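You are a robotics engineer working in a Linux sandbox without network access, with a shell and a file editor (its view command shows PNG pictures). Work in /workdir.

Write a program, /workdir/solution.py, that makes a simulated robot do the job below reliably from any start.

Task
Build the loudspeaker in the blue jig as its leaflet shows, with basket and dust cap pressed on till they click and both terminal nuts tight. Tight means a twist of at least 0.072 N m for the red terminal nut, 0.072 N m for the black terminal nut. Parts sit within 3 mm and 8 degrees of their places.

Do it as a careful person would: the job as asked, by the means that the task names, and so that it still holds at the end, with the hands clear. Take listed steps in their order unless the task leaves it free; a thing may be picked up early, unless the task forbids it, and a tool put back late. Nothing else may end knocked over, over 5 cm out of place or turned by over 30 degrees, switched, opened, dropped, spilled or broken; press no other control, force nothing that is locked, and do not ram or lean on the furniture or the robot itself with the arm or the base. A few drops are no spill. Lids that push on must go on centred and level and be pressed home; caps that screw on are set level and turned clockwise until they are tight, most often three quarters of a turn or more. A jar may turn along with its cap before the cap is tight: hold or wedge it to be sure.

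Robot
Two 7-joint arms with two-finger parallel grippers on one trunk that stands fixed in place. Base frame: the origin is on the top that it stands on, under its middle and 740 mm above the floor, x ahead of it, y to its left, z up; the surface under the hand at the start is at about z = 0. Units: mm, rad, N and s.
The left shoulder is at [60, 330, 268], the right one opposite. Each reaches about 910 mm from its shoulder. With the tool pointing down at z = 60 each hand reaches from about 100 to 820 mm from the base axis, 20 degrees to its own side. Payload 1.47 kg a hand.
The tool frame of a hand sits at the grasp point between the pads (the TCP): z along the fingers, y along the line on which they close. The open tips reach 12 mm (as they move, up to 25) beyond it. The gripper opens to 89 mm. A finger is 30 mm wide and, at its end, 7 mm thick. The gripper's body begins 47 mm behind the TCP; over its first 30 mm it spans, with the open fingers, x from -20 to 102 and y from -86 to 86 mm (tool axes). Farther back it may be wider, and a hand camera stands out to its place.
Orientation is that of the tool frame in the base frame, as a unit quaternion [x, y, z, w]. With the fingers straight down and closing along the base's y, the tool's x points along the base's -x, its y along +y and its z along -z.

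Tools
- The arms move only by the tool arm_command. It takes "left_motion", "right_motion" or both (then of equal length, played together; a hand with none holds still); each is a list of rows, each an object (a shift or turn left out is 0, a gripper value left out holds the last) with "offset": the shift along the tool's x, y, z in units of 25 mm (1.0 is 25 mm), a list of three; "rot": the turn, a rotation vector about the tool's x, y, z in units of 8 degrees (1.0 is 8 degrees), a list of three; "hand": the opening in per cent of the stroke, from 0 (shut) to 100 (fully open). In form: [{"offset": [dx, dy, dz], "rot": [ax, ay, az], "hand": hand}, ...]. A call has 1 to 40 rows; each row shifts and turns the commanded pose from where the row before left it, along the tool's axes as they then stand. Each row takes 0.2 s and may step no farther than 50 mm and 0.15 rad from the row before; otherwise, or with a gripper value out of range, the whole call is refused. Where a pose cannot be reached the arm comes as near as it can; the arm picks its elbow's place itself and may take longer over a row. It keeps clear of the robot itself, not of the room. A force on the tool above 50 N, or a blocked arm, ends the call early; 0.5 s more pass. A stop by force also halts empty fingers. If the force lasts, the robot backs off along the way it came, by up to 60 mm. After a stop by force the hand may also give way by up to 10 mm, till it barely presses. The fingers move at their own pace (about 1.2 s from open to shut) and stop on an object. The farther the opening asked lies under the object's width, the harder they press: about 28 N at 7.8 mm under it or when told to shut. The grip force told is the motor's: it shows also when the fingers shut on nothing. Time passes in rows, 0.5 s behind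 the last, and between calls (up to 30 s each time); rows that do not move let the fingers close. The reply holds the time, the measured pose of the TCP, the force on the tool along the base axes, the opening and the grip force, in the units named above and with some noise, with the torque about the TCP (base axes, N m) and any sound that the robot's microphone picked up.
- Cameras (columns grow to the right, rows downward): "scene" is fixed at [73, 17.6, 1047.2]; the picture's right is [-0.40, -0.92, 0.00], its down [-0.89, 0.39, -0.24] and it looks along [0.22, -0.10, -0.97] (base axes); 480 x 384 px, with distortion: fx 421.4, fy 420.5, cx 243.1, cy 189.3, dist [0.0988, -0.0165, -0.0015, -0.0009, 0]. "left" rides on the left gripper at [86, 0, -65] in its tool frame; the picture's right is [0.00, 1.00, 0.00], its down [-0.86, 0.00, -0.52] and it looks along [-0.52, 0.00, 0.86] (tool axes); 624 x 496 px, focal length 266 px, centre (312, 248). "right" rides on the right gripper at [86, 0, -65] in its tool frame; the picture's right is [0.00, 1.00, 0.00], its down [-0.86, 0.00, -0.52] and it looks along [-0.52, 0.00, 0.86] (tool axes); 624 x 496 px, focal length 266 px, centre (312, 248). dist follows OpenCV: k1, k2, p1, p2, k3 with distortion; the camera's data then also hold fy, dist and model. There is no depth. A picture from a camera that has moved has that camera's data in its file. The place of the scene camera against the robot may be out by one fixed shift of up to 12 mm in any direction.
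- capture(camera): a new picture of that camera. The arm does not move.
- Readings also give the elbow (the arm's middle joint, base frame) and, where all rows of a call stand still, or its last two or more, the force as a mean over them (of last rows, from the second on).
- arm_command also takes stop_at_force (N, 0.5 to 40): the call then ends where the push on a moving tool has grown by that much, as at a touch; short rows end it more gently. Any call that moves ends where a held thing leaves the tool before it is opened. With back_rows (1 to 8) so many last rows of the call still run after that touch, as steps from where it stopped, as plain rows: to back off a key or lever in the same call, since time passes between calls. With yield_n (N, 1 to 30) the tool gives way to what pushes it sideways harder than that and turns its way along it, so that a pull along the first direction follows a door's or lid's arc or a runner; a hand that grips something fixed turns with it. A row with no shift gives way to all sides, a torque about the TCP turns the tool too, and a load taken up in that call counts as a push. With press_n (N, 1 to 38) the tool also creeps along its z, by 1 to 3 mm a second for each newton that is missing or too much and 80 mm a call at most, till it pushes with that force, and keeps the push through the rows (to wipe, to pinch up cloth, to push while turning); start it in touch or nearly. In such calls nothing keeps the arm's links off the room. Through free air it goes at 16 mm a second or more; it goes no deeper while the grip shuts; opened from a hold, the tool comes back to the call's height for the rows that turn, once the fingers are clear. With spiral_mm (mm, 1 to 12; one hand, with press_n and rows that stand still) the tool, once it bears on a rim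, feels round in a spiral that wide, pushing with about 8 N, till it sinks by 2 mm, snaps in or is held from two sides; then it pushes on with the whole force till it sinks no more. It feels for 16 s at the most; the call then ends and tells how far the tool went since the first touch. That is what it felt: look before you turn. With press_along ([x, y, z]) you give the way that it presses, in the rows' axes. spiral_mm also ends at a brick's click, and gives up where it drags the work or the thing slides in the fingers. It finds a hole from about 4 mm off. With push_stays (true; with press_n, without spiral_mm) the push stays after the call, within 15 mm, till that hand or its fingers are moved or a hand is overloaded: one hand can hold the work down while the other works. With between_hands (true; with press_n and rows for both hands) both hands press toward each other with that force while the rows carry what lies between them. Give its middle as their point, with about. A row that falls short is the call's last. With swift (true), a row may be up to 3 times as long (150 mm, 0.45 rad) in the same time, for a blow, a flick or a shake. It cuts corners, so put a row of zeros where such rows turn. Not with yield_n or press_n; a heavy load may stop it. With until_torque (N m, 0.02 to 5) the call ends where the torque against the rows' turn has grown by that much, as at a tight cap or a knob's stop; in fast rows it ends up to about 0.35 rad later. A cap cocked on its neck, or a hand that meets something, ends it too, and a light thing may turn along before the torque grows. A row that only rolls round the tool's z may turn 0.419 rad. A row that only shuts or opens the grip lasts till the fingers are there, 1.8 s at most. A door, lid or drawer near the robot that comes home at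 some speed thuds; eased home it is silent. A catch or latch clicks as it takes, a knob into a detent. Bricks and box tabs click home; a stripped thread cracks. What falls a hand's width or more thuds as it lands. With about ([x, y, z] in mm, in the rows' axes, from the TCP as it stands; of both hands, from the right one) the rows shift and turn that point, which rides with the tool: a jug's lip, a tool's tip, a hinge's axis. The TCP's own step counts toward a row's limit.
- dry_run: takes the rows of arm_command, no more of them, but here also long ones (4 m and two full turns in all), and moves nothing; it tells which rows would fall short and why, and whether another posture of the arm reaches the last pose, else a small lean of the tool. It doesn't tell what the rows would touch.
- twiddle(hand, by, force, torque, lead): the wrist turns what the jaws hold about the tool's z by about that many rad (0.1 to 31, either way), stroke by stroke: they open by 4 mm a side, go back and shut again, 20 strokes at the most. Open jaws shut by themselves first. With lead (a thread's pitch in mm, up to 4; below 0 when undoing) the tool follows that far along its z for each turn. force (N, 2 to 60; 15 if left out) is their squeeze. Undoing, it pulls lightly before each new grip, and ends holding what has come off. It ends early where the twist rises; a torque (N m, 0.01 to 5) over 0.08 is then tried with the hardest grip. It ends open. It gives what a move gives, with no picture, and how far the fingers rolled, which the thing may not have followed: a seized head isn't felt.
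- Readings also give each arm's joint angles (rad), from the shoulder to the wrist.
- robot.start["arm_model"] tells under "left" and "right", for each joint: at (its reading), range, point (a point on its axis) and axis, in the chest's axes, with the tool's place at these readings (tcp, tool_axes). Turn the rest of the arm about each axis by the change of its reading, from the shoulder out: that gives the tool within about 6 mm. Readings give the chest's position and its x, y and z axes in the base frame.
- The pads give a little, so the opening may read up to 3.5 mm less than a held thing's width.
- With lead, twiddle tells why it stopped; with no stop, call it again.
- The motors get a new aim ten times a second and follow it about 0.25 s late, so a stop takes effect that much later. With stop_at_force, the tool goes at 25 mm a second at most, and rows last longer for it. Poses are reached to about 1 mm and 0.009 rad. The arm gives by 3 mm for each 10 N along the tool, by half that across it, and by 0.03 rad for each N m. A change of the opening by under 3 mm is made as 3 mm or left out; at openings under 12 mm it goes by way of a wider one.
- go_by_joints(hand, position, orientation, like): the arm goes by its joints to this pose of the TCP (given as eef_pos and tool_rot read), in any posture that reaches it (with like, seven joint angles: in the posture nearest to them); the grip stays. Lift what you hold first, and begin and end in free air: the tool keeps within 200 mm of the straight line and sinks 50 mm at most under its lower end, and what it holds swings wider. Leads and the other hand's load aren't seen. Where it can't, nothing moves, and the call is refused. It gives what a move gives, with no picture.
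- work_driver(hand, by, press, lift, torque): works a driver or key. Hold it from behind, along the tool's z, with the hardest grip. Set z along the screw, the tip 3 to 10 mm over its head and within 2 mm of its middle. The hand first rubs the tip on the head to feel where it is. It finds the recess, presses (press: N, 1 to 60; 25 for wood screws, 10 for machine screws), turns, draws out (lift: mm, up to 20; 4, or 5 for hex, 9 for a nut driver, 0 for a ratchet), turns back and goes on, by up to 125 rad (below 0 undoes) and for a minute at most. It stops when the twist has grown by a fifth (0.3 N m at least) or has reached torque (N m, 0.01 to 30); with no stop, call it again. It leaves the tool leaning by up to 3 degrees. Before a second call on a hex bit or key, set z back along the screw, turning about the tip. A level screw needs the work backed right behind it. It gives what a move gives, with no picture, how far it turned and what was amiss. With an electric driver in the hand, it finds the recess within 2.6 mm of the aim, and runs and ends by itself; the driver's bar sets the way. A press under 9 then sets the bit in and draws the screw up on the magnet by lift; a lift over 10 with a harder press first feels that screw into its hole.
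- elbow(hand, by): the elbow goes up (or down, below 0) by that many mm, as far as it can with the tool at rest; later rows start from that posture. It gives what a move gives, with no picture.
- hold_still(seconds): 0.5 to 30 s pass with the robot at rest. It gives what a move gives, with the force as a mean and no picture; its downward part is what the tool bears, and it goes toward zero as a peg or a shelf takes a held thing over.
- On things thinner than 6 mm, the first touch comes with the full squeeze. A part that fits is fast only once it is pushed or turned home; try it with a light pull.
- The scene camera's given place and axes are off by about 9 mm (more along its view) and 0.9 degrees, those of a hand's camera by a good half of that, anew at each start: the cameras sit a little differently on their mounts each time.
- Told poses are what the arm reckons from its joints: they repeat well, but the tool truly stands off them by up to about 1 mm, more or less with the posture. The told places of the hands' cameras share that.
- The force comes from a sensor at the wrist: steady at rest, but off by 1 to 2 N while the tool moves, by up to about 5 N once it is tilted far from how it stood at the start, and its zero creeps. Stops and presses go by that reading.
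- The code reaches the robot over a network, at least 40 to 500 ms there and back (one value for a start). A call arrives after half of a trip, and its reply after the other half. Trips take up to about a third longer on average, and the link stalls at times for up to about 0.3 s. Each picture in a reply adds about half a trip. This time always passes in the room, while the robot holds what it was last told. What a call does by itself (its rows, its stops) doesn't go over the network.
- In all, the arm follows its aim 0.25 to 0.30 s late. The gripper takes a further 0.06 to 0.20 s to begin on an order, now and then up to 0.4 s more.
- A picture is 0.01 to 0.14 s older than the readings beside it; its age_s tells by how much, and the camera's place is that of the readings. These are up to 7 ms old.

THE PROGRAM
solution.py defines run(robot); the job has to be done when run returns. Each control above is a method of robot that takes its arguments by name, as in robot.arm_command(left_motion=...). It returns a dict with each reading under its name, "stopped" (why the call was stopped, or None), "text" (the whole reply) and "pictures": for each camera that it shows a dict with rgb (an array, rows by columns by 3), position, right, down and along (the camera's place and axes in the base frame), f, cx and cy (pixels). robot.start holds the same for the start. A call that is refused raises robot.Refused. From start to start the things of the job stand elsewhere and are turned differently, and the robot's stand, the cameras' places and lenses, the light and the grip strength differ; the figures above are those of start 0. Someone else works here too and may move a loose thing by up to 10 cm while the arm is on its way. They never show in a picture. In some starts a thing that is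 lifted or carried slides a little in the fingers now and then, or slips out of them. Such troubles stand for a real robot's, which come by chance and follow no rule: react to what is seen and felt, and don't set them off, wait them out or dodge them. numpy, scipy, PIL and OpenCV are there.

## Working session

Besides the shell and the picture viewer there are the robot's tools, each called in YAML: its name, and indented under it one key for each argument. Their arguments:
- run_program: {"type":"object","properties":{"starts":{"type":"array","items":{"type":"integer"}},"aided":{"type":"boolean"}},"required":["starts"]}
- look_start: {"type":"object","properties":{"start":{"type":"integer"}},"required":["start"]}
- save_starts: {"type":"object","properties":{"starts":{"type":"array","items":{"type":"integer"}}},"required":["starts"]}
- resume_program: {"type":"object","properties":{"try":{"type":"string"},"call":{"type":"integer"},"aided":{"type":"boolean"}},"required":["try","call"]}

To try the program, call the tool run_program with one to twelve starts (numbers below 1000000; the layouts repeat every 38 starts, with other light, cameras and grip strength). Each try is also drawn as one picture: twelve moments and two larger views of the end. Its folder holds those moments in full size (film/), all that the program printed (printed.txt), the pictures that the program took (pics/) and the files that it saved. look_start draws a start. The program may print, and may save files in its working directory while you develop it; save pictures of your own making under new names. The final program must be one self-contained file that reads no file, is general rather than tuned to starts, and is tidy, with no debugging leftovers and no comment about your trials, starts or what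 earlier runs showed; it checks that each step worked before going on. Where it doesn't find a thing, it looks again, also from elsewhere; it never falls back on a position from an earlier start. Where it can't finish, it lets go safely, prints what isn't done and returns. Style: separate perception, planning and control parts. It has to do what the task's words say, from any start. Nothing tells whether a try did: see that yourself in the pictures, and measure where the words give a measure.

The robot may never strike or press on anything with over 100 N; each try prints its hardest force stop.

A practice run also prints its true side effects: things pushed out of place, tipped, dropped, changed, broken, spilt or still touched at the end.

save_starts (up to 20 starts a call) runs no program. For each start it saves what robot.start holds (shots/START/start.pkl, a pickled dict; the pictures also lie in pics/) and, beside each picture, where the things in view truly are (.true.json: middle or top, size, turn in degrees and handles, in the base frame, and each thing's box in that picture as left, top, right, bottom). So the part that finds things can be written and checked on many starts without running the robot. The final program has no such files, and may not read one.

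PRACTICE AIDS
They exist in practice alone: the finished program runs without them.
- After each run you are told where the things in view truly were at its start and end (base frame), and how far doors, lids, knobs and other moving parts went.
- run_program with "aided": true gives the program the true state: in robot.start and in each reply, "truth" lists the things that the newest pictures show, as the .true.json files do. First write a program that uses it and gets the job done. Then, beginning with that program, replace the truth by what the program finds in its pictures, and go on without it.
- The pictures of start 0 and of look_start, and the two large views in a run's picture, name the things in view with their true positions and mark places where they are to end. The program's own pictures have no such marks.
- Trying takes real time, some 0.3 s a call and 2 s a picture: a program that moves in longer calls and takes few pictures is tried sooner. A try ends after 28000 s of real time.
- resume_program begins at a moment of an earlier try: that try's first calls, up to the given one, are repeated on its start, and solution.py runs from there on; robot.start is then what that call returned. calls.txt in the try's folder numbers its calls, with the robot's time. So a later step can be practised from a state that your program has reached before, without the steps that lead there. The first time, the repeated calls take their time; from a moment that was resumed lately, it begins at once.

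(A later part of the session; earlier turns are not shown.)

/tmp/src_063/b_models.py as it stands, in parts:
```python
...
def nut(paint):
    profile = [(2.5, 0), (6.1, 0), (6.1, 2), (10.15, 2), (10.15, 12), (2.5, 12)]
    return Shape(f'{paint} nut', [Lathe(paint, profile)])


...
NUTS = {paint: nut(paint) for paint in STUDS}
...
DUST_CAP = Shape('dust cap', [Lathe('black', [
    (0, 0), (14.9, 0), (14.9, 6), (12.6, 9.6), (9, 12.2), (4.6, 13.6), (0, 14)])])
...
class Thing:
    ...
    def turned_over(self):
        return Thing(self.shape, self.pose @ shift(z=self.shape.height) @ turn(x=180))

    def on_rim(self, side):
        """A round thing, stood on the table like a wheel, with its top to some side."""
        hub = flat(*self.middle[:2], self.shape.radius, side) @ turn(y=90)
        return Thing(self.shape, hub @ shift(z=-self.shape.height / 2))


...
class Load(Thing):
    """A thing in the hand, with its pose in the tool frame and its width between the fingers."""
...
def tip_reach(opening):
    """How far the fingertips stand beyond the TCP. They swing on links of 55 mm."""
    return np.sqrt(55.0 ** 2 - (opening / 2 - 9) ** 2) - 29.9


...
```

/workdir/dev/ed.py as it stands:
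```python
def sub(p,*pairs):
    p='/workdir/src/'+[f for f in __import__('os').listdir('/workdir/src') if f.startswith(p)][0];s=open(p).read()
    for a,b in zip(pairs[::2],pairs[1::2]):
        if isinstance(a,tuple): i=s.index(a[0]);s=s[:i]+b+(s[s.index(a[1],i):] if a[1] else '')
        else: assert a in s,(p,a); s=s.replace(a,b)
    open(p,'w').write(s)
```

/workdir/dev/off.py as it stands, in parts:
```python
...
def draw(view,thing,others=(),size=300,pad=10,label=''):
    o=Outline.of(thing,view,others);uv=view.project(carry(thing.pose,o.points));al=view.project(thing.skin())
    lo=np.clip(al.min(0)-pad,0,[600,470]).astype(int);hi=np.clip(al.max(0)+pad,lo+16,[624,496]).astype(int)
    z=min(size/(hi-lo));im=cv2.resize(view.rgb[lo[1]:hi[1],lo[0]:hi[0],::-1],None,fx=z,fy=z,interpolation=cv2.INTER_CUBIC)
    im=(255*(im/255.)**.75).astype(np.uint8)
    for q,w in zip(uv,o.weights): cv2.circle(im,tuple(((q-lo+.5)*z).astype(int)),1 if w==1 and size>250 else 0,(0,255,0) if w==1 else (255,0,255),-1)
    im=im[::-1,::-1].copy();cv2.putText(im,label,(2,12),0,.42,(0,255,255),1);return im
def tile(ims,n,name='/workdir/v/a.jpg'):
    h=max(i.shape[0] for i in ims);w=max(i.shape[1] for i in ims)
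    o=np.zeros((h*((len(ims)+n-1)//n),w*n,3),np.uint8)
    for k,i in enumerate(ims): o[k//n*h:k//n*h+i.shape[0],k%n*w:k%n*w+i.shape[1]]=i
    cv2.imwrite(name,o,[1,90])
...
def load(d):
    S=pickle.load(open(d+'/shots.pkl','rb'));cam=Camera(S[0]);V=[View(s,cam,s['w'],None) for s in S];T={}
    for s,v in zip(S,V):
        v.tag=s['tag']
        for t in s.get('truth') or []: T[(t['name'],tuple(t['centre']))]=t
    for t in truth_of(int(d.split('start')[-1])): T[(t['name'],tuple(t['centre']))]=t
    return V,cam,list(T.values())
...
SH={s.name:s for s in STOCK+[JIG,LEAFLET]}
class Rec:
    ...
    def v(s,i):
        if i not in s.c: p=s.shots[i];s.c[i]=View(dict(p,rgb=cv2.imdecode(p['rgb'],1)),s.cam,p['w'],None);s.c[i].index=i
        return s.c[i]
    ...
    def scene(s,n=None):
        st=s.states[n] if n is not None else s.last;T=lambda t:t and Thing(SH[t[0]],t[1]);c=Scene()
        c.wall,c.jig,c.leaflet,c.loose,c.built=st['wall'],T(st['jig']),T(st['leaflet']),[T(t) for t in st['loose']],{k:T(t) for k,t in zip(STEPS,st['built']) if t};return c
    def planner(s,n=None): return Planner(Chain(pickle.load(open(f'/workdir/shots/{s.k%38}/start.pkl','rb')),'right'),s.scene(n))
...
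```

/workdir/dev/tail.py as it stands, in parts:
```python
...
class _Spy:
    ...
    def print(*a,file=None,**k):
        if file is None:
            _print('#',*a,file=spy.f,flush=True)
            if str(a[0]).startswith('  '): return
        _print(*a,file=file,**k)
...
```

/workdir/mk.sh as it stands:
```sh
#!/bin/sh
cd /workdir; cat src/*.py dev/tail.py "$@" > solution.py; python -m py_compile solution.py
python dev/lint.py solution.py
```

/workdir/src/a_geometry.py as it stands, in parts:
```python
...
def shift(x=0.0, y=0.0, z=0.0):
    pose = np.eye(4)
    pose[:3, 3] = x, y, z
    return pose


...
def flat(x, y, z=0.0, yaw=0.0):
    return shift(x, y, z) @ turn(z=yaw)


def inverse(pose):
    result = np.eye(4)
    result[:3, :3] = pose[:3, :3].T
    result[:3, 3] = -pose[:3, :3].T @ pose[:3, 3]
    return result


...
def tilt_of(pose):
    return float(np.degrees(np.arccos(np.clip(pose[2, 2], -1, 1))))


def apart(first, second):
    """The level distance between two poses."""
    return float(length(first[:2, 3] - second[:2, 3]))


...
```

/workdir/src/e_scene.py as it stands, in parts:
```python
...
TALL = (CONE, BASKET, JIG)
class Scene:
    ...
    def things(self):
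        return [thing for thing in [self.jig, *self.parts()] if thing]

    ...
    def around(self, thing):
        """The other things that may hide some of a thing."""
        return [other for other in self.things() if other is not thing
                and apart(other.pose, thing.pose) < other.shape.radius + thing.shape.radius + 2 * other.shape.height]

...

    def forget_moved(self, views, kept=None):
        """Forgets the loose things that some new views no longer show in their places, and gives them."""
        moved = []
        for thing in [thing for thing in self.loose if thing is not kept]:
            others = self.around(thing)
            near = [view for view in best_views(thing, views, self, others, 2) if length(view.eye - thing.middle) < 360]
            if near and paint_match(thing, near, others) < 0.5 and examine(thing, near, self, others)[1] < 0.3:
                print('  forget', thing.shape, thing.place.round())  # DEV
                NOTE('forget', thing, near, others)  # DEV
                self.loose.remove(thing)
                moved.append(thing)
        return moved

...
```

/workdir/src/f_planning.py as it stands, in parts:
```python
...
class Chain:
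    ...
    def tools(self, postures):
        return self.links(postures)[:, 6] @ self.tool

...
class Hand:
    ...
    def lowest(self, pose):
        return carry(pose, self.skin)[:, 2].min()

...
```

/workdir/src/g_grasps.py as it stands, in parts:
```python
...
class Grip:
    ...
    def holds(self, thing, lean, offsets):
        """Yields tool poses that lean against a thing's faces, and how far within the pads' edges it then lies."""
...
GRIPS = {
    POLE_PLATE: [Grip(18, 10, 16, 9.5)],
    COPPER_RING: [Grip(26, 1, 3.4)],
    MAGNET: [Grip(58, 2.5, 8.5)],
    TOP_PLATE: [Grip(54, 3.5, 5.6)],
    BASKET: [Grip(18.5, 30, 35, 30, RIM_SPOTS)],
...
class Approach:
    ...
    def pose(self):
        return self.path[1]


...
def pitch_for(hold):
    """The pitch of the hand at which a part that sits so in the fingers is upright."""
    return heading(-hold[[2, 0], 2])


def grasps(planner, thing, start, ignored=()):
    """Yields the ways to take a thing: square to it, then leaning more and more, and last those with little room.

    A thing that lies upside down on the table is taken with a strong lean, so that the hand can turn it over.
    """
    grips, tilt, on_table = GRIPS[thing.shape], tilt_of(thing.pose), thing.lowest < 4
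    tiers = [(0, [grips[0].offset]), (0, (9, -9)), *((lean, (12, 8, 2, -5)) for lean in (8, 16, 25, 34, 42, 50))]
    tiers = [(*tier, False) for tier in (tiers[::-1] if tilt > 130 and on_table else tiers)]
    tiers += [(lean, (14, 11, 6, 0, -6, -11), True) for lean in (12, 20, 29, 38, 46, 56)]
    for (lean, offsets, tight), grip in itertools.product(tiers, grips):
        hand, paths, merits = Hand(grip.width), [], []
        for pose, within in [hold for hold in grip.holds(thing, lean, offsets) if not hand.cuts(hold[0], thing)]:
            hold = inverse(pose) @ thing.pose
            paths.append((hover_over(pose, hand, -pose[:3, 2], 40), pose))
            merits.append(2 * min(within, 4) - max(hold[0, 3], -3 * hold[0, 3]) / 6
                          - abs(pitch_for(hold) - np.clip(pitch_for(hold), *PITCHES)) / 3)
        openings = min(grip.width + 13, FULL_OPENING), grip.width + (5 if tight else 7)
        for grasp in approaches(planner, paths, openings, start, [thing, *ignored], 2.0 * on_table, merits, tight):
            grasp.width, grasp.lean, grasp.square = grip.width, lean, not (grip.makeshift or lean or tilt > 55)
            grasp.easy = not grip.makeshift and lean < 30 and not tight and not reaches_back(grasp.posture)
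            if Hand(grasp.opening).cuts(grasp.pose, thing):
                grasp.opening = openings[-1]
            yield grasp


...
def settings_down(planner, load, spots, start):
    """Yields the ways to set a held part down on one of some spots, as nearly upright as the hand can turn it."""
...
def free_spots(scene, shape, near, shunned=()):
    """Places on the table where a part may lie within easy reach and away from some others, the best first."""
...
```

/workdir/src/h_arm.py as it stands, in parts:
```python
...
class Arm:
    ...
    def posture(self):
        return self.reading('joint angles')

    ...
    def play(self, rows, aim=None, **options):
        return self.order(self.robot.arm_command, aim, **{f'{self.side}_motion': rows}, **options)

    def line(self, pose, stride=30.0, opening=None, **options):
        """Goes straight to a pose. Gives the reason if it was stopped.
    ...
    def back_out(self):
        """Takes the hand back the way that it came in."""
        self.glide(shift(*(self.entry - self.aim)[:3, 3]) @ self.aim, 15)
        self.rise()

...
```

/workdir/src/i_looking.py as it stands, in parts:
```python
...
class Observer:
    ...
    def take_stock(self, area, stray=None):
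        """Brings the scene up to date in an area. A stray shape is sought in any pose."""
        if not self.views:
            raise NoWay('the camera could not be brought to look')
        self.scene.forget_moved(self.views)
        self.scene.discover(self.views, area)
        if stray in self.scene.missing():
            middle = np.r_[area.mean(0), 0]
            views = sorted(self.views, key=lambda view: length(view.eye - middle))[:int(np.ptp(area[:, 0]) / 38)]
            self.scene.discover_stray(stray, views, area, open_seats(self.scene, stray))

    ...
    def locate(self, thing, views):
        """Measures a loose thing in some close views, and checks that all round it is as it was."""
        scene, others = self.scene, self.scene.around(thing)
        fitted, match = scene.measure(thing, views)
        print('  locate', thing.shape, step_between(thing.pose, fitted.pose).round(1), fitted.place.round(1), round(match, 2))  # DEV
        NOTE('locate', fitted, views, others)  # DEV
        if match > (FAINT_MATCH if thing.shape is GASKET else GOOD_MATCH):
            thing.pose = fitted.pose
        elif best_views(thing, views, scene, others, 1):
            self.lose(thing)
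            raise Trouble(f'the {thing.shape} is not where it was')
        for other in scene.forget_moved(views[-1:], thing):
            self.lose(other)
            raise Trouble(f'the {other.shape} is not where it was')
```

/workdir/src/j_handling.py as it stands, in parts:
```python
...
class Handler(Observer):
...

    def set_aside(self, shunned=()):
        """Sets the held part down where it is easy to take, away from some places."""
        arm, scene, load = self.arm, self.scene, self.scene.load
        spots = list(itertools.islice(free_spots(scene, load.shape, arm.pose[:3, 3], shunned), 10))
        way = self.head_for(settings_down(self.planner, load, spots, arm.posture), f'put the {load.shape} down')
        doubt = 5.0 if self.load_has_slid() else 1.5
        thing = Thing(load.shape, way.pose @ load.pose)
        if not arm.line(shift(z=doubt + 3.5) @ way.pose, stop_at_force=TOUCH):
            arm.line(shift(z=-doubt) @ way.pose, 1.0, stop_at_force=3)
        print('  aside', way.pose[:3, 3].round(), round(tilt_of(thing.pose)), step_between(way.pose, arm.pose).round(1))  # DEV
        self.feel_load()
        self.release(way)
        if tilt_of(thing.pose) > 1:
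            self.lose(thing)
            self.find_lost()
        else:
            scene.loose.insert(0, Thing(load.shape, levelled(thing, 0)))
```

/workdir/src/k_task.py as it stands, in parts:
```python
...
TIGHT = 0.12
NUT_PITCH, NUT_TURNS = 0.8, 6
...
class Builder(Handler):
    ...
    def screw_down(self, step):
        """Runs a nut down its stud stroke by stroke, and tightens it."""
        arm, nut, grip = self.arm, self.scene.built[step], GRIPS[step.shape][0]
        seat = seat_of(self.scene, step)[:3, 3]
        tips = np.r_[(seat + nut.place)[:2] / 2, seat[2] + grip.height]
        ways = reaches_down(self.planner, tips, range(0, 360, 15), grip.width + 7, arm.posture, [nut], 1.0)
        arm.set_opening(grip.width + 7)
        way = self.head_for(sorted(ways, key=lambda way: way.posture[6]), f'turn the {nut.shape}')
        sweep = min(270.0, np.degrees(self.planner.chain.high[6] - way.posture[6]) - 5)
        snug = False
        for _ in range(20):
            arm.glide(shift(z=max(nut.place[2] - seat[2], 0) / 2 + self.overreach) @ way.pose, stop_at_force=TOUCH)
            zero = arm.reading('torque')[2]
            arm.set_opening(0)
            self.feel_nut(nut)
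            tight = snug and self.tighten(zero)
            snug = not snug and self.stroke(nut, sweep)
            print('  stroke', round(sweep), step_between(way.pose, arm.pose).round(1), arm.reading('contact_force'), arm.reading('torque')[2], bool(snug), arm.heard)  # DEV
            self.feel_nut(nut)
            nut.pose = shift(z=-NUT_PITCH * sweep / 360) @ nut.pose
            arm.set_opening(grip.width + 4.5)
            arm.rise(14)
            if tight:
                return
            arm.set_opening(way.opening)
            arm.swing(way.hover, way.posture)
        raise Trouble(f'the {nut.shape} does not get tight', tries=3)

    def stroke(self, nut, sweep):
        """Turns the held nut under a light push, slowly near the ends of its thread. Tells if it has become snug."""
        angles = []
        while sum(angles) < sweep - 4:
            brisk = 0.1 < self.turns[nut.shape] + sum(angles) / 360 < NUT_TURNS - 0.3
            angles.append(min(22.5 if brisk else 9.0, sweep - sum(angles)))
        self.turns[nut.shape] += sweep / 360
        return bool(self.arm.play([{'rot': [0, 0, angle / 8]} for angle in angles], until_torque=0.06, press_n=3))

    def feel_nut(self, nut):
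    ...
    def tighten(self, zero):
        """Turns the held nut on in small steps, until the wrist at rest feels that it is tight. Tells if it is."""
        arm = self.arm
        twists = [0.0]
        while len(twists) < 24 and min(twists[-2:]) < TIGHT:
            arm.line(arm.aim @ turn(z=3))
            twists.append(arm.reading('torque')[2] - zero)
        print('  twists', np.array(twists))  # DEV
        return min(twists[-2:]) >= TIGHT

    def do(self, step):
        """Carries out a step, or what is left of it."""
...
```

```bash
cd /workdir; n=$(grep -n "stud \[-0.7  0.4 -2.2\]" runs/066_start271/log.txt | cut -d: -f1); c=$(head -$n runs/066_start271/log.txt | grep -E '^[0-9]' | tail -1 | cut -d' ' -f1); ./lg 066_start271 $((c-1)) $((c+12)) 200; cat > /tmp/t2.py <<'E'
exec(open('/workdir/dev/off.py').read())
R=Rec('066_start271')
N=[n for n in R.notes if n[0]=='forget' and 'gasket' in n[1]];print(len(N),[n[3] for n in N][:8])
B=[n for n in R.notes if n[0] in('built','load') and n[1]=='black nut']
ims=[draw(R.v(vs[-1]),Thing(SH[name],pose),[],300,40,f'{vs[-1]} {tag}') for tag,name,pose,vs,m,o in B[:4]+N[:4]]
tile(ims,4)
E
python /tmp/t2.py
```

```text
441 ac {(1,{[-0.0,0.0,0.16],})} -> 770.2 [308.8,-152.2,120.7] [-0.1,-0.3,-0.1] [0.04,-0.04,0.01] 20.8 27.5 []
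442 ac {(6,{[-0.0,0.0,0.056],}),'stop_at_force': 5.0} -> 772.1 [308.2,-151.9,115.5] [-0.2,-0.4,0.0] [0.06,-0.04,0.01] 20.8 27.5 ["stopped in row 6: force's line,as far along as the tool got"]
#   stud [-0.7  0.4 -2.2] [-0.2 -0.4  0. ] -0.4 True
443 ac {(1,{[0.0,-0.0,-0.06],})} -> 773.0 [308.9,-152.0,116.4] [-0.2,-0.4,-0.6] [0.06,-0.04,0.01] 20.8 28.0 []
444 ac {(4,{})} -> 774.5 [309.1,-152.1,117.4] [-0.2,-0.5,-0.6] [0.07,-0.05,0.01] 20.8 28.1 []
#   eased [ 0.2  0.2 -0.3] [-0.2 -0.5 -0.6]
445 ac {(1,{[0.0,-0.0,-0.06],})} -> 775.4 [309.0,-151.9,118.4] [-0.3,-0.6,-0.4] [0.09,-0.07,0.01] 20.8 28.0 []
446 ac {(4,{})} -> 776.9 [308.9,-151.9,118.3] [-0.3,-0.6,-0.5] [0.08,-0.06,0.01] 20.8 27.9 []
#   eased [0.  0.4 0.6] [-0.3 -0.6 -0.5]
447 ac {(1,{[0.0,-0.0,-0.06],})} -> 777.7 [309.1,-152.0,120.4] [-0.2,-0.5,-0.5] [0.08,-0.04,0.01] 20.8 28.6 []
448 ac {(4,{})} -> 779.2 [309.0,-152.1,120.2] [-0.2,-0.5,-0.5] [0.07,-0.06,0.01] 20.8 27.9 []
#   eased [0.1 0.2 2.5] [-0.2 -0.5 -0.5]
449 ac {(1,{[0.0,-0.0,-0.028],})} -> 780.1 [309.0,-152.1,120.2] [-0.1,-0.6,-0.6] [0.08,-0.04,0.01] 20.8 28.4 []
450 ac {(6,{[-0.0,0.0,0.056],}),'stop_at_force': 5.0} -> 782.4 [308.0,-152.5,113.6] [-0.6,-0.5,0.5] [0.03,-0.02,0.01] 20.8 27.6 ["stopped in row 6: force's line,as far along as the tool got"]
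#   stud [-0.9 -0.2 -4.1] [-0.6 -0.5  0.5] -0.4 True
451 ac {(1,{[0.0,-0.0,-0.06],})} -> 783.2 [309.2,-152.2,114.7] [-0.2,-0.3,-0.4] [0.05,-0.05,0.01] 20.8 27.8 []
452 ac {(4,{})} -> 784.7 [309.0,-152.2,114.6] [-0.2,-0.4,-0.5] [0.06,-0.05,0.01] 20.8 27.7 []
#   on [ 0.1  0.1 -3.1] [-0.2 -0.4 -0.5]
453 ac {(3,{[-0.0,0.0,0.052],}),'stop_at_force': 5.0} -> 786.0 [308.8,-152.0,111.2] [-1.1,-0.6,1.0] [0.04,-0.01,0.01] 20.8 27.9 []
454 ac {(1,{'hand': 30.934})} -> 787.7 [308.8,-152.0,111.2] [0.0,-0.4,-0.1] [0.06,-0.06,0.01] 27.9 0.0 []
22 [[154], [158], [162], [166], [170], [174], [178], [182]]
```

View /workdir/v/a.jpg

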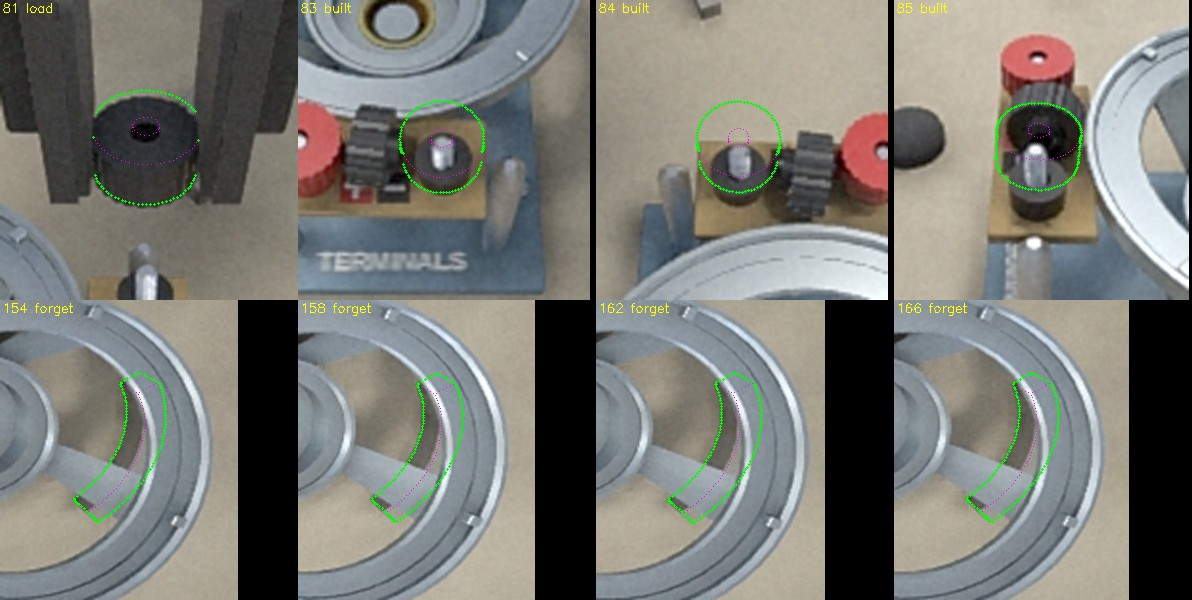

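```bash
cd /workdir; for r in runs/063_* runs/066_* runs/049_* runs/046_*; do b=$(basename $r); ./pr $b 150 | awk -v b=$b '/^down .* nut/{d=$5} /^down/ && !/nut/{d=""} /^aside/ && d!="" && $5+0>20 {a=$4" "$5" dz"$8; w=1} /^found .* nut/ && w {print b, "lean",d,"z",a,"->",$7; w=0}'; done | sort | uniq -c | awk '{$8="";print}' | sort -k2 | awk '{k=$2" "$4" "$6" "$7" "$9; c[k]+=$1} END{for(k in c) print k, "x"c[k]}' | sort; grep -n -A4 "^def nut" src/b_models.py; grep -n -B1 -A12 "^def tip_reach\|^def finger_boxes" src/b_models.py | cut -d- -f2- | head -50
```

```text
063_start249 0 26.] 28 0 x1
063_start249 50 30.] 88 0 x47
063_start251 0 26.] 28 0 x2
063_start251 50 30.] 88 0 x1
063_start258 0 26.] 28 0 x1
063_start258 50 30.] 88 0 x1
063_start265 50 30.] 88 0 x1
066_start271 0 26.] 28 0 x1
066_start271 50 30.] 88 0 x4
163:def nut(paint):
164-    profile = [(2.5, 0), (6.1, 0), (6.1, 2), (10.15, 2), (10.15, 12), (2.5, 12)]
165-    return Shape(f'{paint} nut', [Lathe(paint, profile)])
166-
167-

279:def tip_reach(opening):
    """How far the fingertips stand beyond the TCP. They swing on links of 55 mm."""
    return np.sqrt(55.0 ** 2 - (opening / 2 - 9) ** 2) - 29.9


284:def finger_boxes(opening):
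    """Pad, rib, pivot and knuckle of each finger, in the tool frame."""
    tips = [turn(z=side) @ shift(0, opening / 2, tip_reach(opening)) for side in (0, 180)]
    corners = [((-15.5, 0, -38), (15.5, 7, 0)), ((-10, 7, -38), (10, 13, -6)),
               ((-14, 0, -55), (14, 24, -35)), ((-9, 10, -85), (9, 55 - opening / 7, -50))]
    return [Box('black', low, high, tip) for low, high in corners for tip in tips]


# The gripper's body and the camera, in the tool frame.
HAND_BODY = [Box('white', (-34, -54, -150), (34, 54, -47)), Box('black', (-58, -18, -125), (-30, 18, -80)),
             Box('black', (-14, -14, -30), (14, 14, 0), CAMERA_MOUNT)]
```

```bash
cd /workdir; for r in runs/06[1236]_* runs/049_*; do b=$(basename $r); ./pr $b 150 | awk -v b=$b '/^--- /{s=$2" "$3} /^stud/ && s~/nut/ {printf "%s %s: stud %s %s %s %s |", b, s, $2,$3,$4,$NF; if(0)print ""} /^on / && s~/nut/ {printf " on %s F%s", $4, $7; w=1} /^built .* nut/ && w {print " ->", $6, $(NF-1); w=0}'; done | grep -e True -e " 0\.[0-5][0-9]*$" | cut -c1-250; echo; for r in runs/06[1236]_*; do ./pr $(basename $r) 150 | grep -c "^twists \[0 -\?0\(\.0[0-3]\)\? -\?0\(\.0[0-3]\)\? -\?0\(\.0[0-3]\)\? -\?0\(\.0[0-3]\)\? -\?0\(\.0[0-3]\)\? -\?0\(\.0[0-3]\)\? "; done | tr '\n' ' '
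```

```text
062_start220 red nut: stud [-0.2 -0.3 -2.8] True |062_start220 red nut: stud [-0.3 -0.1 -5.6] False | on -4.9] F-1.4] -> 0.9 0.88
063_start262 black nut: stud [0.1 0 -3] True |063_start262 black nut: stud [-0.4 0 -5.6] False | on -3.8] F-1.7] -> 0.7 0.81
063_start263 red nut: stud [-0.1 0 -2] True |063_start263 red nut: stud [0.1 -0.3 -2] True |063_start263 red nut: stud [1.2 -0.2 -1.4] True |063_start263 red nut: stud [0.7 1.4 -1.6] True |063_start263 red nut: stud [-0.5 0.9 -5] False | on -4.3] F-0
066_start268 red nut: stud [-0.1 0.1 -2.1] True |066_start268 red nut: stud [0.1 -0.2 -2.4] True |066_start268 red nut: stud [0.9 -0.1 -1.5] True |066_start268 red nut: stud [0.9 1.3 -5.6] False |066_start268 red nut: stud [-0.8 1.5 -5.2] False |066_
066_start271 black nut: stud [-0.7 0.4 -2.2] True |066_start271 black nut: stud [-0.9 -0.2 -4.1] True | on -3.1] F-0.5] -> -0.3 0.33
066_start273 black nut: stud [-0.2 -0.2 -2.8] True |066_start273 black nut: stud [-0.3 -0.1 -2.7] True |066_start273 black nut: stud [0.4 -0.2 -2.2] True |066_start273 black nut: stud [0.1 0.6 -1.9] True |066_start273 black nut: stud [-0.9 0.8 -2.2] 
066_start275 black nut: stud [-0.7 0.2 -3] True |066_start275 black nut: stud [-0.1 0.4 -4.9] False | on -4.3] F-1.7] -> 0.5 0.9
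049_start126 black nut: stud [0 0.2 -3] True |049_start126 black nut: stud [0.3 0 -5.9] False | on -4.4] F-1.7] -> 0.8 0.82
049_start129 red nut: stud [-0.4 0 -3.3] True |049_start129 red nut: stud [-0.1 0 -5.2] False | on -4.3] F0.1] -> 1 0.91

0 0 0 0 0 0 0 0 1 3 3 0 0 0 0 0 0 0 0 0 0 0 0 3 1 0 0 0 1 1 0 0 0 
```

```bash
cd /workdir; for r in 038_start103 038_start104 042_start104 049_start129; do echo == $r; ./lg $r 0 9999 330 | grep -E -e "--- .* nut" -e until_torque -e twiddle -e "passed its limit" | sed -E "s/'head pan[^']*',?//; s/ac \{//; s/'until_torque'/ut/" | cut -c1-215 | awk '{print} /limit|hardest/{n++} n>=1{exit}' | tail -7; done; for r in 062_start216 062_start218 066_start267; do echo == $r;  ./lg $r 0 9999 330 | grep -E -e "--- .* nut" -e until_torque | sed -E "s/.*-> [0-9.]+ \[[^]]*\] //; s/: the torque grew by the amount asked//" | cut -c1-90 | head -14; done
```

```text
== 038_start103
#   --- red nut 595.1 301
332 (30,{'rot': [0.0,0.0,1.125],[0.0,0.0,0.001]}),ut: 0.06,'press_n': 3} -> 661.8 [306.7,-115.6,108.9] [-2.8,-0.5,3.6] [0.04,-0.04,0.02] 20.9 28.0 []
339 (30,{'rot': [0.0,0.0,1.125],[0.0,0.0,0.001]}),ut: 0.06} -> 683.4 [306.9,-116.7,110.4] [-1.4,-3.2,-0.1] [-0.03,-0.1,0.03] 20.9 28.1 []
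346 (30,{'rot': [0.0,0.0,1.125],[0.0,0.0,0.001]}),ut: 0.06} -> 704.6 [307.3,-116.4,109.5] [-0.1,-0.1,-0.6] [0.11,0.03,0.02] 37.7 23.5 ['heard: thud']
#   --- red nut 724.4 356
#   --- red nut 789.1 392
409 gj {'position': [291.66,88.53,256.3],} -> 829.3 [70.3,69.3,261.7] [-0.1,-1.1,-2.7] [-0.07,-0.02,0.03] 88.3 0.1 ['the left upper arm leant on something,up to 48 N','hardest press of base,trunk or arm so far: 56 N
== 038_start104
#   --- red nut 412.7 261
291 (30,{'rot': [0.0,0.0,1.125],[0.0,0.0,0.001]}),ut: 0.06,'press_n': 3} -> 466.1 [307.3,-116.7,109.8] [-3.5,1.2,2.9] [0.09,-0.12,0.02] 20.5 27.8 []
298 (30,{'rot': [0.0,0.0,1.125],[0.0,0.0,0.001]}),ut: 0.06} -> 485.1 [307.2,-116.5,111.0] [-1.4,0.3,-0.2] [0.0,-0.06,-0.02] 20.5 27.7 []
305 (30,{'rot': [0.0,0.0,1.125],[0.0,0.0,0.001]}),ut: 0.06} -> 498.4 [305.9,-115.7,110.9] [-0.7,0.3,-0.6] [-0.03,-0.07,0.0] 0.0 21.8 ['heard: thud','stops so far: 1,the hardest at 50 N','stopped in row 8: the force 
== 042_start104
#   --- red nut 427.2 273
#   --- red nut 459.7 292
326 (30,{'rot': [0.0,0.0,1.125],[0.0,0.0,0.001]}),ut: 0.06,'press_n': 3} -> 518.3 [306.3,-115.9,107.2] [-2.0,-0.2,2.8] [0.02,-0.18,-0.01] 20.5 28.0 []
333 (30,{'rot': [0.0,0.0,1.125],[0.0,0.0,0.001]}),ut: 0.06} -> 537.2 [306.1,-116.7,107.9] [-0.2,-0.9,-0.6] [0.0,-0.03,-0.01] 20.5 27.7 []
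340 (30,{'rot': [0.0,0.0,1.125],[0.0,0.0,0.001]}),ut: 0.06} -> 557.4 [306.2,-116.0,108.0] [-0.5,-0.2,-0.5] [0.06,0.02,0.0] 20.5 27.5 []
347 (30,{'rot': [0.0,0.0,1.125],[0.0,0.0,0.001]}),ut: 0.06} -> 576.3 [306.8,-115.6,108.6] [-0.8,-0.2,-0.3] [0.0,-0.14,-0.01] 20.5 27.8 ['stopped in row 29: the torque grew by the amount asked']
== 049_start129
#   --- red nut 625.7 355
399 (30,{'rot': [0.0,0.0,1.125],[0.0,0.0,0.001]}),ut: 0.06,'press_n': 3} -> 698.2 [308.6,-417.2,108.9] [-1.1,0.1,3.9] [0.03,-0.07,0.02] 20.9 28.7 []
406 (30,{'rot': [0.0,0.0,1.125],[0.0,0.0,0.001]}),ut: 0.06} -> 714.9 [307.8,-416.8,108.8] [0.7,-0.7,0.1] [-0.01,0.18,0.01] 20.3 28.2 ['stops so far: 1,the hardest at 50 N','stopped in row 23: the force on the tool p
== 062_start216
#   --- red nut 702.7 365
[-0.3,0.9,1.2] [0.14,-0.08,0.02] 20.5 27.6 []
[-1.6,1.3,2.5] [0.14,-0.06,0.02] 20.5 27.6 []
[-0.1,0.1,-0.3] [0.04,0.02,0.0] 20.5 27.9 ['stopped in row 6']
[0.5,0.7,1.5] [0.11,0.01,0.02] 20.8 27.7 []
[-1.3,0.6,2.1] [0.11,-0.09,0.02] 20.8 27.5 []
[-3.1,0.8,3.7] [0.1,-0.06,0.02] 20.8 28.3 []
[-3.9,1.0,4.5] [0.15,-0.01,0.04] 20.8 28.0 []
[-3.7,1.2,3.1] [0.11,-0.08,0.04] 20.8 28.2 []
[-1.0,-0.9,-0.1] [-0.03,0.0,-0.07] 20.8 27.8 ['stopped in row 13']
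#   --- black nut 958.3 500
[-1.5,-0.4,2.3] [0.09,-0.01,0.03] 20.5 28.4 []
[-1.5,-0.7,2.4] [0.08,0.02,0.02] 20.5 28.1 []
[-2.2,-0.6,1.7] [0.07,0.01,0.02] 20.5 28.0 []
== 062_start218
#   --- red nut 550.8 325
[-0.7,-1.3,3.2] [0.08,0.03,0.01] 20.4 27.7 []
[-1.4,-1.0,2.6] [0.13,-0.08,0.01] 20.4 27.9 []
[-1.4,-1.4,3.1] [0.09,-0.1,0.03] 20.4 27.9 []
[-1.2,-2.0,3.3] [0.15,-0.12,0.02] 20.4 27.7 []
[-1.0,-2.1,3.9] [0.19,-0.07,0.02] 20.4 27.7 []
[0.1,-1.0,0.2] [0.14,0.05,0.02] 20.4 28.3 ['stopped in row 12']
[-1.0,-1.3,2.9] [0.18,-0.05,0.02] 20.4 28.5 []
[-0.2,-1.6,-0.3] [0.09,0.11,-0.05] 20.4 28.1 ['stopped in row 15']
#   --- black nut 773.7 454
[-0.7,-1.1,2.1] [0.07,0.07,0.01] 20.8 27.6 []
[0.6,-0.8,-1.1] [0.1,0.1,0.0] 20.4 28.1 ['stopped in row 10']
[-1.4,-2.0,2.8] [0.15,0.11,0.01] 20.8 27.9 []
[0.5,-0.4,0.2] [0.02,0.09,0.0] 20.8 27.8 ['stopped in row 5']
== 066_start267
#   --- red nut 608.7 377
[-0.8,0.4,3.6] [0.08,-0.12,0.01] 20.9 28.0 []
[-2.8,-0.9,4.2] [0.03,-0.08,0.01] 20.9 28.1 []
[-2.1,0.4,3.3] [0.04,-0.14,0.0] 20.9 28.1 []
[-2.7,0.8,3.2] [0.08,-0.09,0.0] 20.9 28.0 []
[-1.2,-0.2,3.4] [0.05,-0.17,0.01] 20.3 27.6 []
[-1.3,0.0,3.6] [0.03,-0.14,0.02] 20.3 27.8 []
[-1.3,-1.1,3.4] [0.04,-0.05,0.02] 20.3 28.0 []
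[-1.9,-1.0,1.4] [-0.05,0.07,-0.09] 20.3 27.3 ['stopped in row 18']
#   --- black nut 832.7 497
[-1.6,-0.2,3.3] [-0.01,-0.02,0.0] 20.3 28.0 []
[-2.6,-0.4,3.2] [0.03,-0.02,0.0] 20.3 27.8 []
[-0.7,-0.4,0.7] [-0.05,0.01,-0.02] 20.3 27.7 ['stopped in row 4']
[-0.2,-0.1,-0.1] [-0.01,-0.01,-0.01] 20.9 27.8 ['stopped in row 3']
```

```bash
cd /workdir; python - <<'E'
import cv2,glob
f=sorted(glob.glob('runs/066_start272/film/*'));print([x.split('/')[-1] for x in f])
im=cv2.imread('runs/066_start272/film.png');print(im.shape);h=im.shape[0];cv2.imwrite('v/a.jpg',cv2.resize(im[int(h*.55):],None,fx=.8,fy=.8))
E
```

```text
['00_0s.png', '01_30s.png', '02_64s.png', '03_106s.png', '04_159s.png', '05_199s.png', '06_284s.png', '07_352s.png', '08_485s.png', '09_601s.png', '10_787s.png', '11_837s.png']
(1000, 1280, 3)
```

View /workdir/v/a.jpg

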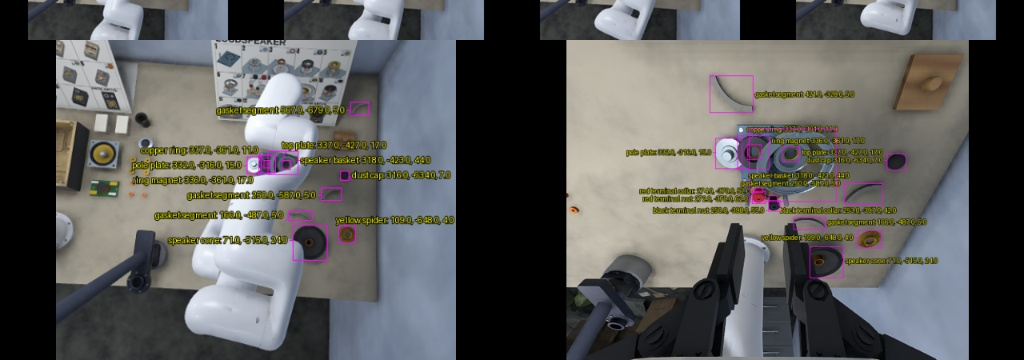

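```bash
cd /workdir; for r in runs/06[1236]_* runs/04[69]_*; do ./pr $(basename $r) 190 | grep "^twists"; done | tr -d '[]' | awk '{m=0; for(i=3;i<=6&&i<=NF;i++) if($i>m)m=$i; if($NF>0.11 && m<0.075) print}' | head; cat > /tmp/t5.py <<'E'
exec(open('/workdir/dev/off.py').read())
R=Rec('066_start271');ch=R.planner().chain;prev=None
for n in sorted(R.states):
    st=R.states[n]
    if prev and prev['load'] and not st['load'] and 'nut' in prev['load'][0] and n>520:
        tool=ch.tools(prev['q'][None])[0];t=Thing(SH[prev['load'][0]],tool@prev['load'][1])
        later=[Thing(SH[a],b) for a,b in R.states[n+14]['loose'] if a=='black nut']
        print(n,'in tool',Thing(t.shape,prev['load'][1]).middle,'tip',round(tip_reach(20.5),1),'mid',t.middle,'low',round(t.lowest,1),'axis',t.pose[:3,2],'tool z',tool[:3,2],'moved',[x.middle-t.middle for x in later])
    prev=st
E
python /tmp/t5.py
```

```text
twists 0 0.03 0.06 0.05 0.07 0.06 0.07 0.1 0.14 0.13
twists 0 0.05 0.06 0.06 0.07 0.08 0.11 0.11 0.12 0.16
twists 0 0.02 0.02 0.04 0.04 0.05 0.07 0.09 0.08 0.11 0.11 0.09 0.14 0.15
twists 0 0.04 0.04 0.05 0.05 0.06 0.07 0.08 0.09 0.11 0.11 0.16 0.17
twists 0 0.05 0.07 0.05 0.07 0.09 0.1 0.09 0.12 0.15
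twists 0 0.05 0.07 0.06 0.06 0.09 0.1 0.13 0.13
538 in tool [ 0.48  0.03 21.81] tip 25.1 mid [305.59 -42.82  31.03] low 22.8 axis [-0.   -0.46  0.89] tool z [ 0.   -0.88 -0.47] moved [array([  5.96,  41.29, -25.03])]
572 in tool [-11.67  -0.01  21.35] tip 25.1 mid [305.39  89.12  20.65] low 10.4 axis [-0.26 -0.96  0.03] tool z [-0.18 -0.64 -0.74] moved [array([ -4.4 , -25.37, -14.65])]
631 in tool [-11.77   0.01  21.53] tip 25.1 mid [439.08  28.47  20.61] low 10.3 axis [ 0.26 -0.97  0.04] tool z [ 0.17 -0.65 -0.74] moved [array([  1.45, -32.57, -14.61])]
691 in tool [-11.82  -0.02  21.09] tip 25.1 mid [366.84  89.03  20.96] low 10.7 axis [ 0.71 -0.71  0.04] tool z [ 0.48 -0.47 -0.74] moved [array([ 19.31, -19.14, -14.96])]
726 in tool [-11.72  -0.01  21.05] tip 25.1 mid [293.78  65.32  21.33] low 11.1 axis [ 0.26 -0.97  0.04] tool z [ 0.17 -0.65 -0.74] moved [array([  6.82, -21.75, -15.33])]
```

```bash
cd /workdir; ./lg 066_start271 532 540 220; for r in runs/06[1236]_* runs/04[69]_*; do ./pr $(basename $r) 190 | grep "^aside" | tr -d '[]' | awk -v r=$(basename $r) '$8>2.5{print r, $0}'; done; grep -n -A3 "^DUST_CAP" src/b_models.py; grep -n -A12 "^def best_views\|^def paint_match" src/*.py | cut -d- -f3-
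```

```text
532 ac {(3,{[-0.008,0.016,-0.536],})} -> 915.8 [297.3,-134.2,137.5] [0.2,-0.4,-2.1] [0.06,0.12,0.01] 20.4 28.4 []
533 gj {,'position': [276.34,-53.12,140.29]} -> 920.5 [276.6,-53.2,139.8] [-0.1,-0.9,-2.1] [0.22,0.0,-0.01] 20.4 27.6 []
534 gj {,'position': [306.49,-23.56,113.96]} -> 923.5 [306.0,-23.1,113.6] [0.0,-0.8,-2.1] [0.08,-0.12,0.01] 20.4 28.2 []
#   load 20.4 [ 0.  0.  0. -0. -0. -0.] 0.0
537 ac {(3,{[-0.972,0.012,0.516],}),'stop_at_force': 5.0} -> 928.6 [305.9,-23.2,41.1] [-0.1,-0.7,1.2] [-0.02,0.01,-0.05] 20.4 28.0 ["stopped in row 3: force's line,as far along as the tool got"]
#   aside [306. -23.  26.] 28 [ 0.2  0.3 14.8 -0.2  0.   0.1]
538 ac {(1,{'hand': 30.934})} -> 930.2 [305.9,-23.2,41.1] [0.3,-0.6,-0.1] [0.01,0.0,-0.03] 27.2 0.0 []
539 ac {(5,{[0.512,0.0,-0.272],})} -> 931.9 [305.8,-23.9,113.5] [0.3,-1.0,0.0] [0.08,0.0,-0.04] 27.2 0.1 []
540 ac {(1,{'hand': 100.0})} -> 933.8 [305.8,-23.8,113.5] [0.2,-1.0,0.1] [0.08,0.0,-0.03] 88.8 0.1 []
066_start271 aside 306 -23 26. 28 0.2 0.3 14.8 -0.2 0 0.1
046_start121 aside 222 -86 30. 0 -0.2 -0.2 3.3 0 -0.1 -0.2
194:DUST_CAP = Shape('dust cap', [Lathe('black', [
195-    (0, 0), (14.9, 0), (14.9, 6), (12.6, 9.6), (9, 12.2), (4.6, 13.6), (0, 14)])])
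196-GASKET = Shape('gasket segment', [tube('grey', 51.3, 60.5, 0, 9, at=(-GASKET_RADIUS, 0), arc=40)], round_=False)
197-JIG = Shape('jig', [
src/d_finding.py:29:def paint_match(thing, views, others=()):
    """The share of a thing's surface that has the right paint in the views."""
    points, matches = thing.shape.skin[::len(thing.shape.skin) // 90 + 1], []
    for view in views:
        seen = points[unhidden(view, carry(thing.pose, points), others)]
        if len(seen):
            paints = thing.shape.trace(carry(inverse(thing.pose), view.eye), seen)[0]
            tints = sample(view.tints, view.project(carry(thing.pose, seen)))
            matches += [likeness(tints[paints == paint], paint) for paint in set(paints) - {''}]
    return float(np.concatenate(matches).mean()) if matches else 0.0


class Chart:

src/d_finding.py:91:def best_views(thing, views, scene, others, count):
    """The nearest views that show a fair part of a thing."""
    points = thing.skin()[::len(thing.shape.skin) // 16]
    views = sorted(views, key=lambda view: length(view.eye - thing.middle))
    shown = (view for view in views if scene.in_sight(view, points).mean() > 0.6
             and unhidden(view, points, others).mean() > 0.5)
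    return list(itertools.islice(shown, count))


def sketch(view, things):
    """For every fourth pixel of a view: the paint that some things put there, and how far off it is."""
    rows, columns = (range(2, size, 4) for size in view.tints.shape[:2])
    rays = view.rays(grid(rows, columns)[:, ::-1] - 0.5)
```

```bash
cd /workdir; for r in runs/06[1236]_* runs/04[69]_*; do b=$(basename $r); ./pr $b 150 | awk -v b=$b '/^--- /{s=$2" "$3} /^stud/ {t=$0;e=""} /^eased/{e=e" "$0} /^on / && t~/True/ {print b,s,t,e,$0}'; done | cut -c1-200; ./pr 066_start273 120 | awk '/--- black nut/{p=1} /^stroke/{p=0} p' | grep -e ^stud -e ^on -e ^load -e ^built;  ./pr 066_start268 120 | awk '/--- red nut/{p=1} /^stroke/{p=0} p' | grep -e ^stud -e ^on -e ^load -e ^built -e ^eased | tail -22
cat > /tmp/ed4.py <<'E'
exec(open('/workdir/dev/ed.py').read())
sub('e_','''            others = self.around(thing)
            near = [''','''            others = [other for other in self.things() if other is not thing and other.shape in TALL]
            others += [other for other in self.around(thing) if other not in others]
            near = [''',
'''    def forget_moved(self, views, kept=None):
        """Forgets the loose things that some new views no longer show in their places, and gives them."""
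        moved = []
        for thing in [thing for thing in self.loose if thing is not kept]:
''','''    def forget_moved(self, things, views):
        """Forgets those of some loose things that new views no longer show in their places, and gives them."""
        moved = []
        for thing in list(things):
''')
sub('i_','self.scene.forget_moved(self.views)','self.scene.forget_moved(self.scene.loose, self.views)',
'''        for other in scene.forget_moved(views[-1:], thing):
''','''        neighbours = [other for other in scene.loose if other is not thing and apart(other.pose, thing.pose) < 200]
        for other in scene.forget_moved(neighbours, views[-1:]):
''')
sub('k_','''        self.turns[nut.shape] += sweep / 360
        return bool(self.arm.play([{'rot': [0, 0, angle / 8]} for angle in angles], until_torque=0.06, press_n=3))
''','''        roll = self.arm.posture[6]
        stopped = self.arm.play([{'rot': [0, 0, angle / 8]} for angle in angles], until_torque=0.06, press_n=3)
        turns = (self.arm.posture[6] - roll) / (2 * np.pi)
        self.turns[nut.shape] += turns
        nut.pose = shift(z=-NUT_PITCH * turns) @ nut.pose
        return bool(stopped)
''','''            nut.pose = shift(z=-NUT_PITCH * sweep / 360) @ nut.pose
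''','',
'''until the wrist at rest feels that it is tight. Tells if it is."""''','''while the wrist at rest feels it bind. Tells if it has become tight."""''',
'''        while len(twists) < 24 and min(twists[-2:]) < TIGHT:
''','''        while len(twists) < (24 if max(twists) > 0.035 else 3) and min(twists[-2:]) < TIGHT:
''')
sub('j_','''    def set_aside(self, shunned=()):
        """Sets the held part down where it is easy to take, away from some places."""
''','''    def set_aside(self, shunned=(), spare_tries=1):
        """Sets the held part down where it is easy to take, away from some places and from anything that it meets."""
''','''            arm.line(shift(z=-doubt) @ way.pose, 1.0, stop_at_force=3)
''','''            arm.line(shift(z=-doubt) @ way.pose, 1.0, stop_at_force=3)
        elif spare_tries and self.holds():
            arm.back_out()
            return self.set_aside([*shunned, thing.middle], spare_tries - 1)
''')
sub('g_',('def grasps(','    for (lean, offsets, tight), grip in'),'''def leans_for(thing):
    """How the hand may lean against a thing, in order: the angle, offsets along the pads, and if room may be short.

    A thing that has to be turned upright is taken with a lean, and set down with the hand leaning the other way.
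    A small one is held toward the pads' upper edge for that, so that it meets the table before the fingers do.
    """
    tilt = tilt_of(thing.pose) if thing.lowest < 4 else 0
    tiers = [(0, [GRIPS[thing.shape][0].offset]), (0, (9, -9))]
    tiers += [(lean, (12, 8, 2, -5)) for lean in (8, 16, 25, 34, 42, 50)]
    if tilt > 130:
        tiers.reverse()
    if tilt > 55 and thing.shape in (*NUTS.values(), DUST_CAP):
        tiers[:0] = [(29, [-2]), (16, [-2])] if tilt > 130 else [(16, [-9])]
    tight = [(lean, (14, 11, 6, 0, -6, -11), True) for lean in (12, 20, 29, 38, 46, 56)]
    return [(*tier, False) for tier in tiers] + tight


def grasps(planner, thing, start, ignored=()):
    """Yields the ways to take a thing: square to it, then leaning more and more, and last those with little room."""
    tilt, on_table = tilt_of(thing.pose), thing.lowest < 4
''','itertools.product(tiers, grips)','itertools.product(leans_for(thing), GRIPS[thing.shape])')
E
grep -q leans_for src/g_grasps.py || python /tmp/ed4.py; ./mk.sh
cat > /tmp/t6.py <<'E'
exec(open('/workdir/dev/off.py').read())
R=Rec('066_start271');P=R.planner(600);q=R.states[600]['q'];sc=P.scene
for sh in (NUTS['black'],DUST_CAP):
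  for t in (Thing(sh,flat(300,64)).turned_over(),Thing(sh,flat(300,64)).on_rim(40)):
    g=next(grasps(P,t,q));load=Load(sh,inverse(g.pose)@t.pose,g.width)
    spots=list(itertools.islice(free_spots(sc,sh,g.pose[:3,3]),10));w=next(settings_down(P,load,spots,g.posture));e=Thing(sh,w.pose@load.pose)
    print(sh,round(tilt_of(t.pose)),t.lowest.round(1),'lean',g.lean,'needed',round(pitch_for(load.pose)),load.middle,'-> tilt',round(tilt_of(e.pose)),'low',e.lowest.round(1),w.posture)
E
python /tmp/t6.py
```

```text
062_start210 red collar stud [0.5 0.5 -3.7] [0.5 0.2 0.4] 0.1 True  on [0.3 0.5 -1.6] [0.3 0.1 0.2]
066_start271 black nut stud [-0.9 -0.2 -4.1] [-0.6 -0.5 0.5] -0.4 True  on [0.1 0.1 -3.1] [-0.2 -0.4 -0.5]
066_start275 black collar stud [-0.1 -0.4 -3.7] [-0.2 0 0.1] 0.2 True  on [0 -0.4 -1.8] [-0.2 0.1 0.1]
046_start114 black nut stud [-0.1 0.1 -3.5] [0.6 -0.2 0.4] 0.5 True  on [-0.1 -0.1 -1.4] [0.1 0 0.3]
load 20.8 [0.5 0.1 0.1] 0.4
load 20.8 [0.2 0.2 0] 0.2
stud [-0.2 -0.2 -2.8] [-0.6 -0.5 -0.3] -0.1 True
stud [-0.3 -0.1 -2.7] [-0.7 -0.2 0] -0.1 True
stud [0.4 -0.2 -2.2] [-0.7 -0.5 0.7] -0.1 True
stud [0.1 0.6 -1.9] [-0.9 -0.7 0.5] -0.1 True
stud [-0.9 0.8 -2.2] [-0.5 -0.5 0.2] -0.1 True
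stud [-1.5 -0.1 -5.6] [-1.1 -0.9 0.1] -0.1 False
on [-1.5 -0.3 -5.1] [-0.1 -0.2 -2.1]
built black nut [0 -0.1 0.7 0 -0.1 0] 0.89 True
eased [-0.1 0 -0.8] [0.1 0.2 0.1]
eased [-0.2 0.1 0.4] [0 0 0.]
eased [0 0 2.4] [-0.3 -0.1 0]
stud [0.9 -0.1 -1.5] [-0.4 0 1] -0.2 True
eased [0.8 0.1 -0.6] [0 -0.1 0.2]
eased [1.6 0.7 1.7] [0.1 -0.5 0]
eased [1.5 0.5 2.7] [0 -0.2 -0.1]
stud [0.9 1.3 -5.6] [-0.9 -0.1 1.4] -0.2 False
eased [0.7 1.3 -4.1] [-0.1 0 0.5]
eased [0.4 1.4 -1.7] [-0.2 0 0.7]
eased [0.2 1.1 -1.1] [-0.3 -0.1 0.2]
eased [0.5 1.4 0.1] [-0.2 -0.2 0.1]
eased [0.5 1.2 2] [-0.4 -0.2 0.3]
stud [-0.8 1.5 -5.2] [-1.3 0.3 1.5] -0.2 False
eased [-0.8 1.6 -4.1] [-0.4 -0.2 0.8]
eased [-0.7 1.4 -2.8] [-0.6 0.1 0.5]
eased [-1.3 1.2 -0.8] [-0.3 0 0.3]
eased [-0.5 0.6 0.2] [-0.2 0 0.3]
eased [-0.4 0.5 2.2] [0 0.1 0.2]
stud [-1.3 -0.6 -5.4] [-0.1 -1.5 -0.5] -0.2 False
on [-0.7 -0.2 -4.4] [-0.2 -2.5 -2]
built red nut [-0.1 0.1 0.7 0.1 0.9 0] 0.86 True
black nut 180 -0.0 lean 16 needed -164 [-2.    0.   24.76] -> tilt 102 low 1.4 [ 0.62  0.66 -0.    1.68  0.75  1.65 -2.55]
black nut 90 0.0 lean 16 needed -74 [-9.   -0.   22.47] -> tilt 12 low 0.5 [ 0.59  0.55 -0.    1.87  0.92  1.48 -2.51]
dust cap 180 -0.1 lean 29 needed -151 [-0.59 -0.   26.5 ] -> tilt 89 low 0.5 [ 0.54  0.56 -0.    1.84  0.88  1.51 -2.51]
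dust cap 90 0.0 lean 16 needed -74 [-6.21  0.   16.97] -> tilt 12 low 2.5 [ 0.62  0.67 -0.    1.66  0.75  1.66 -2.55]
```

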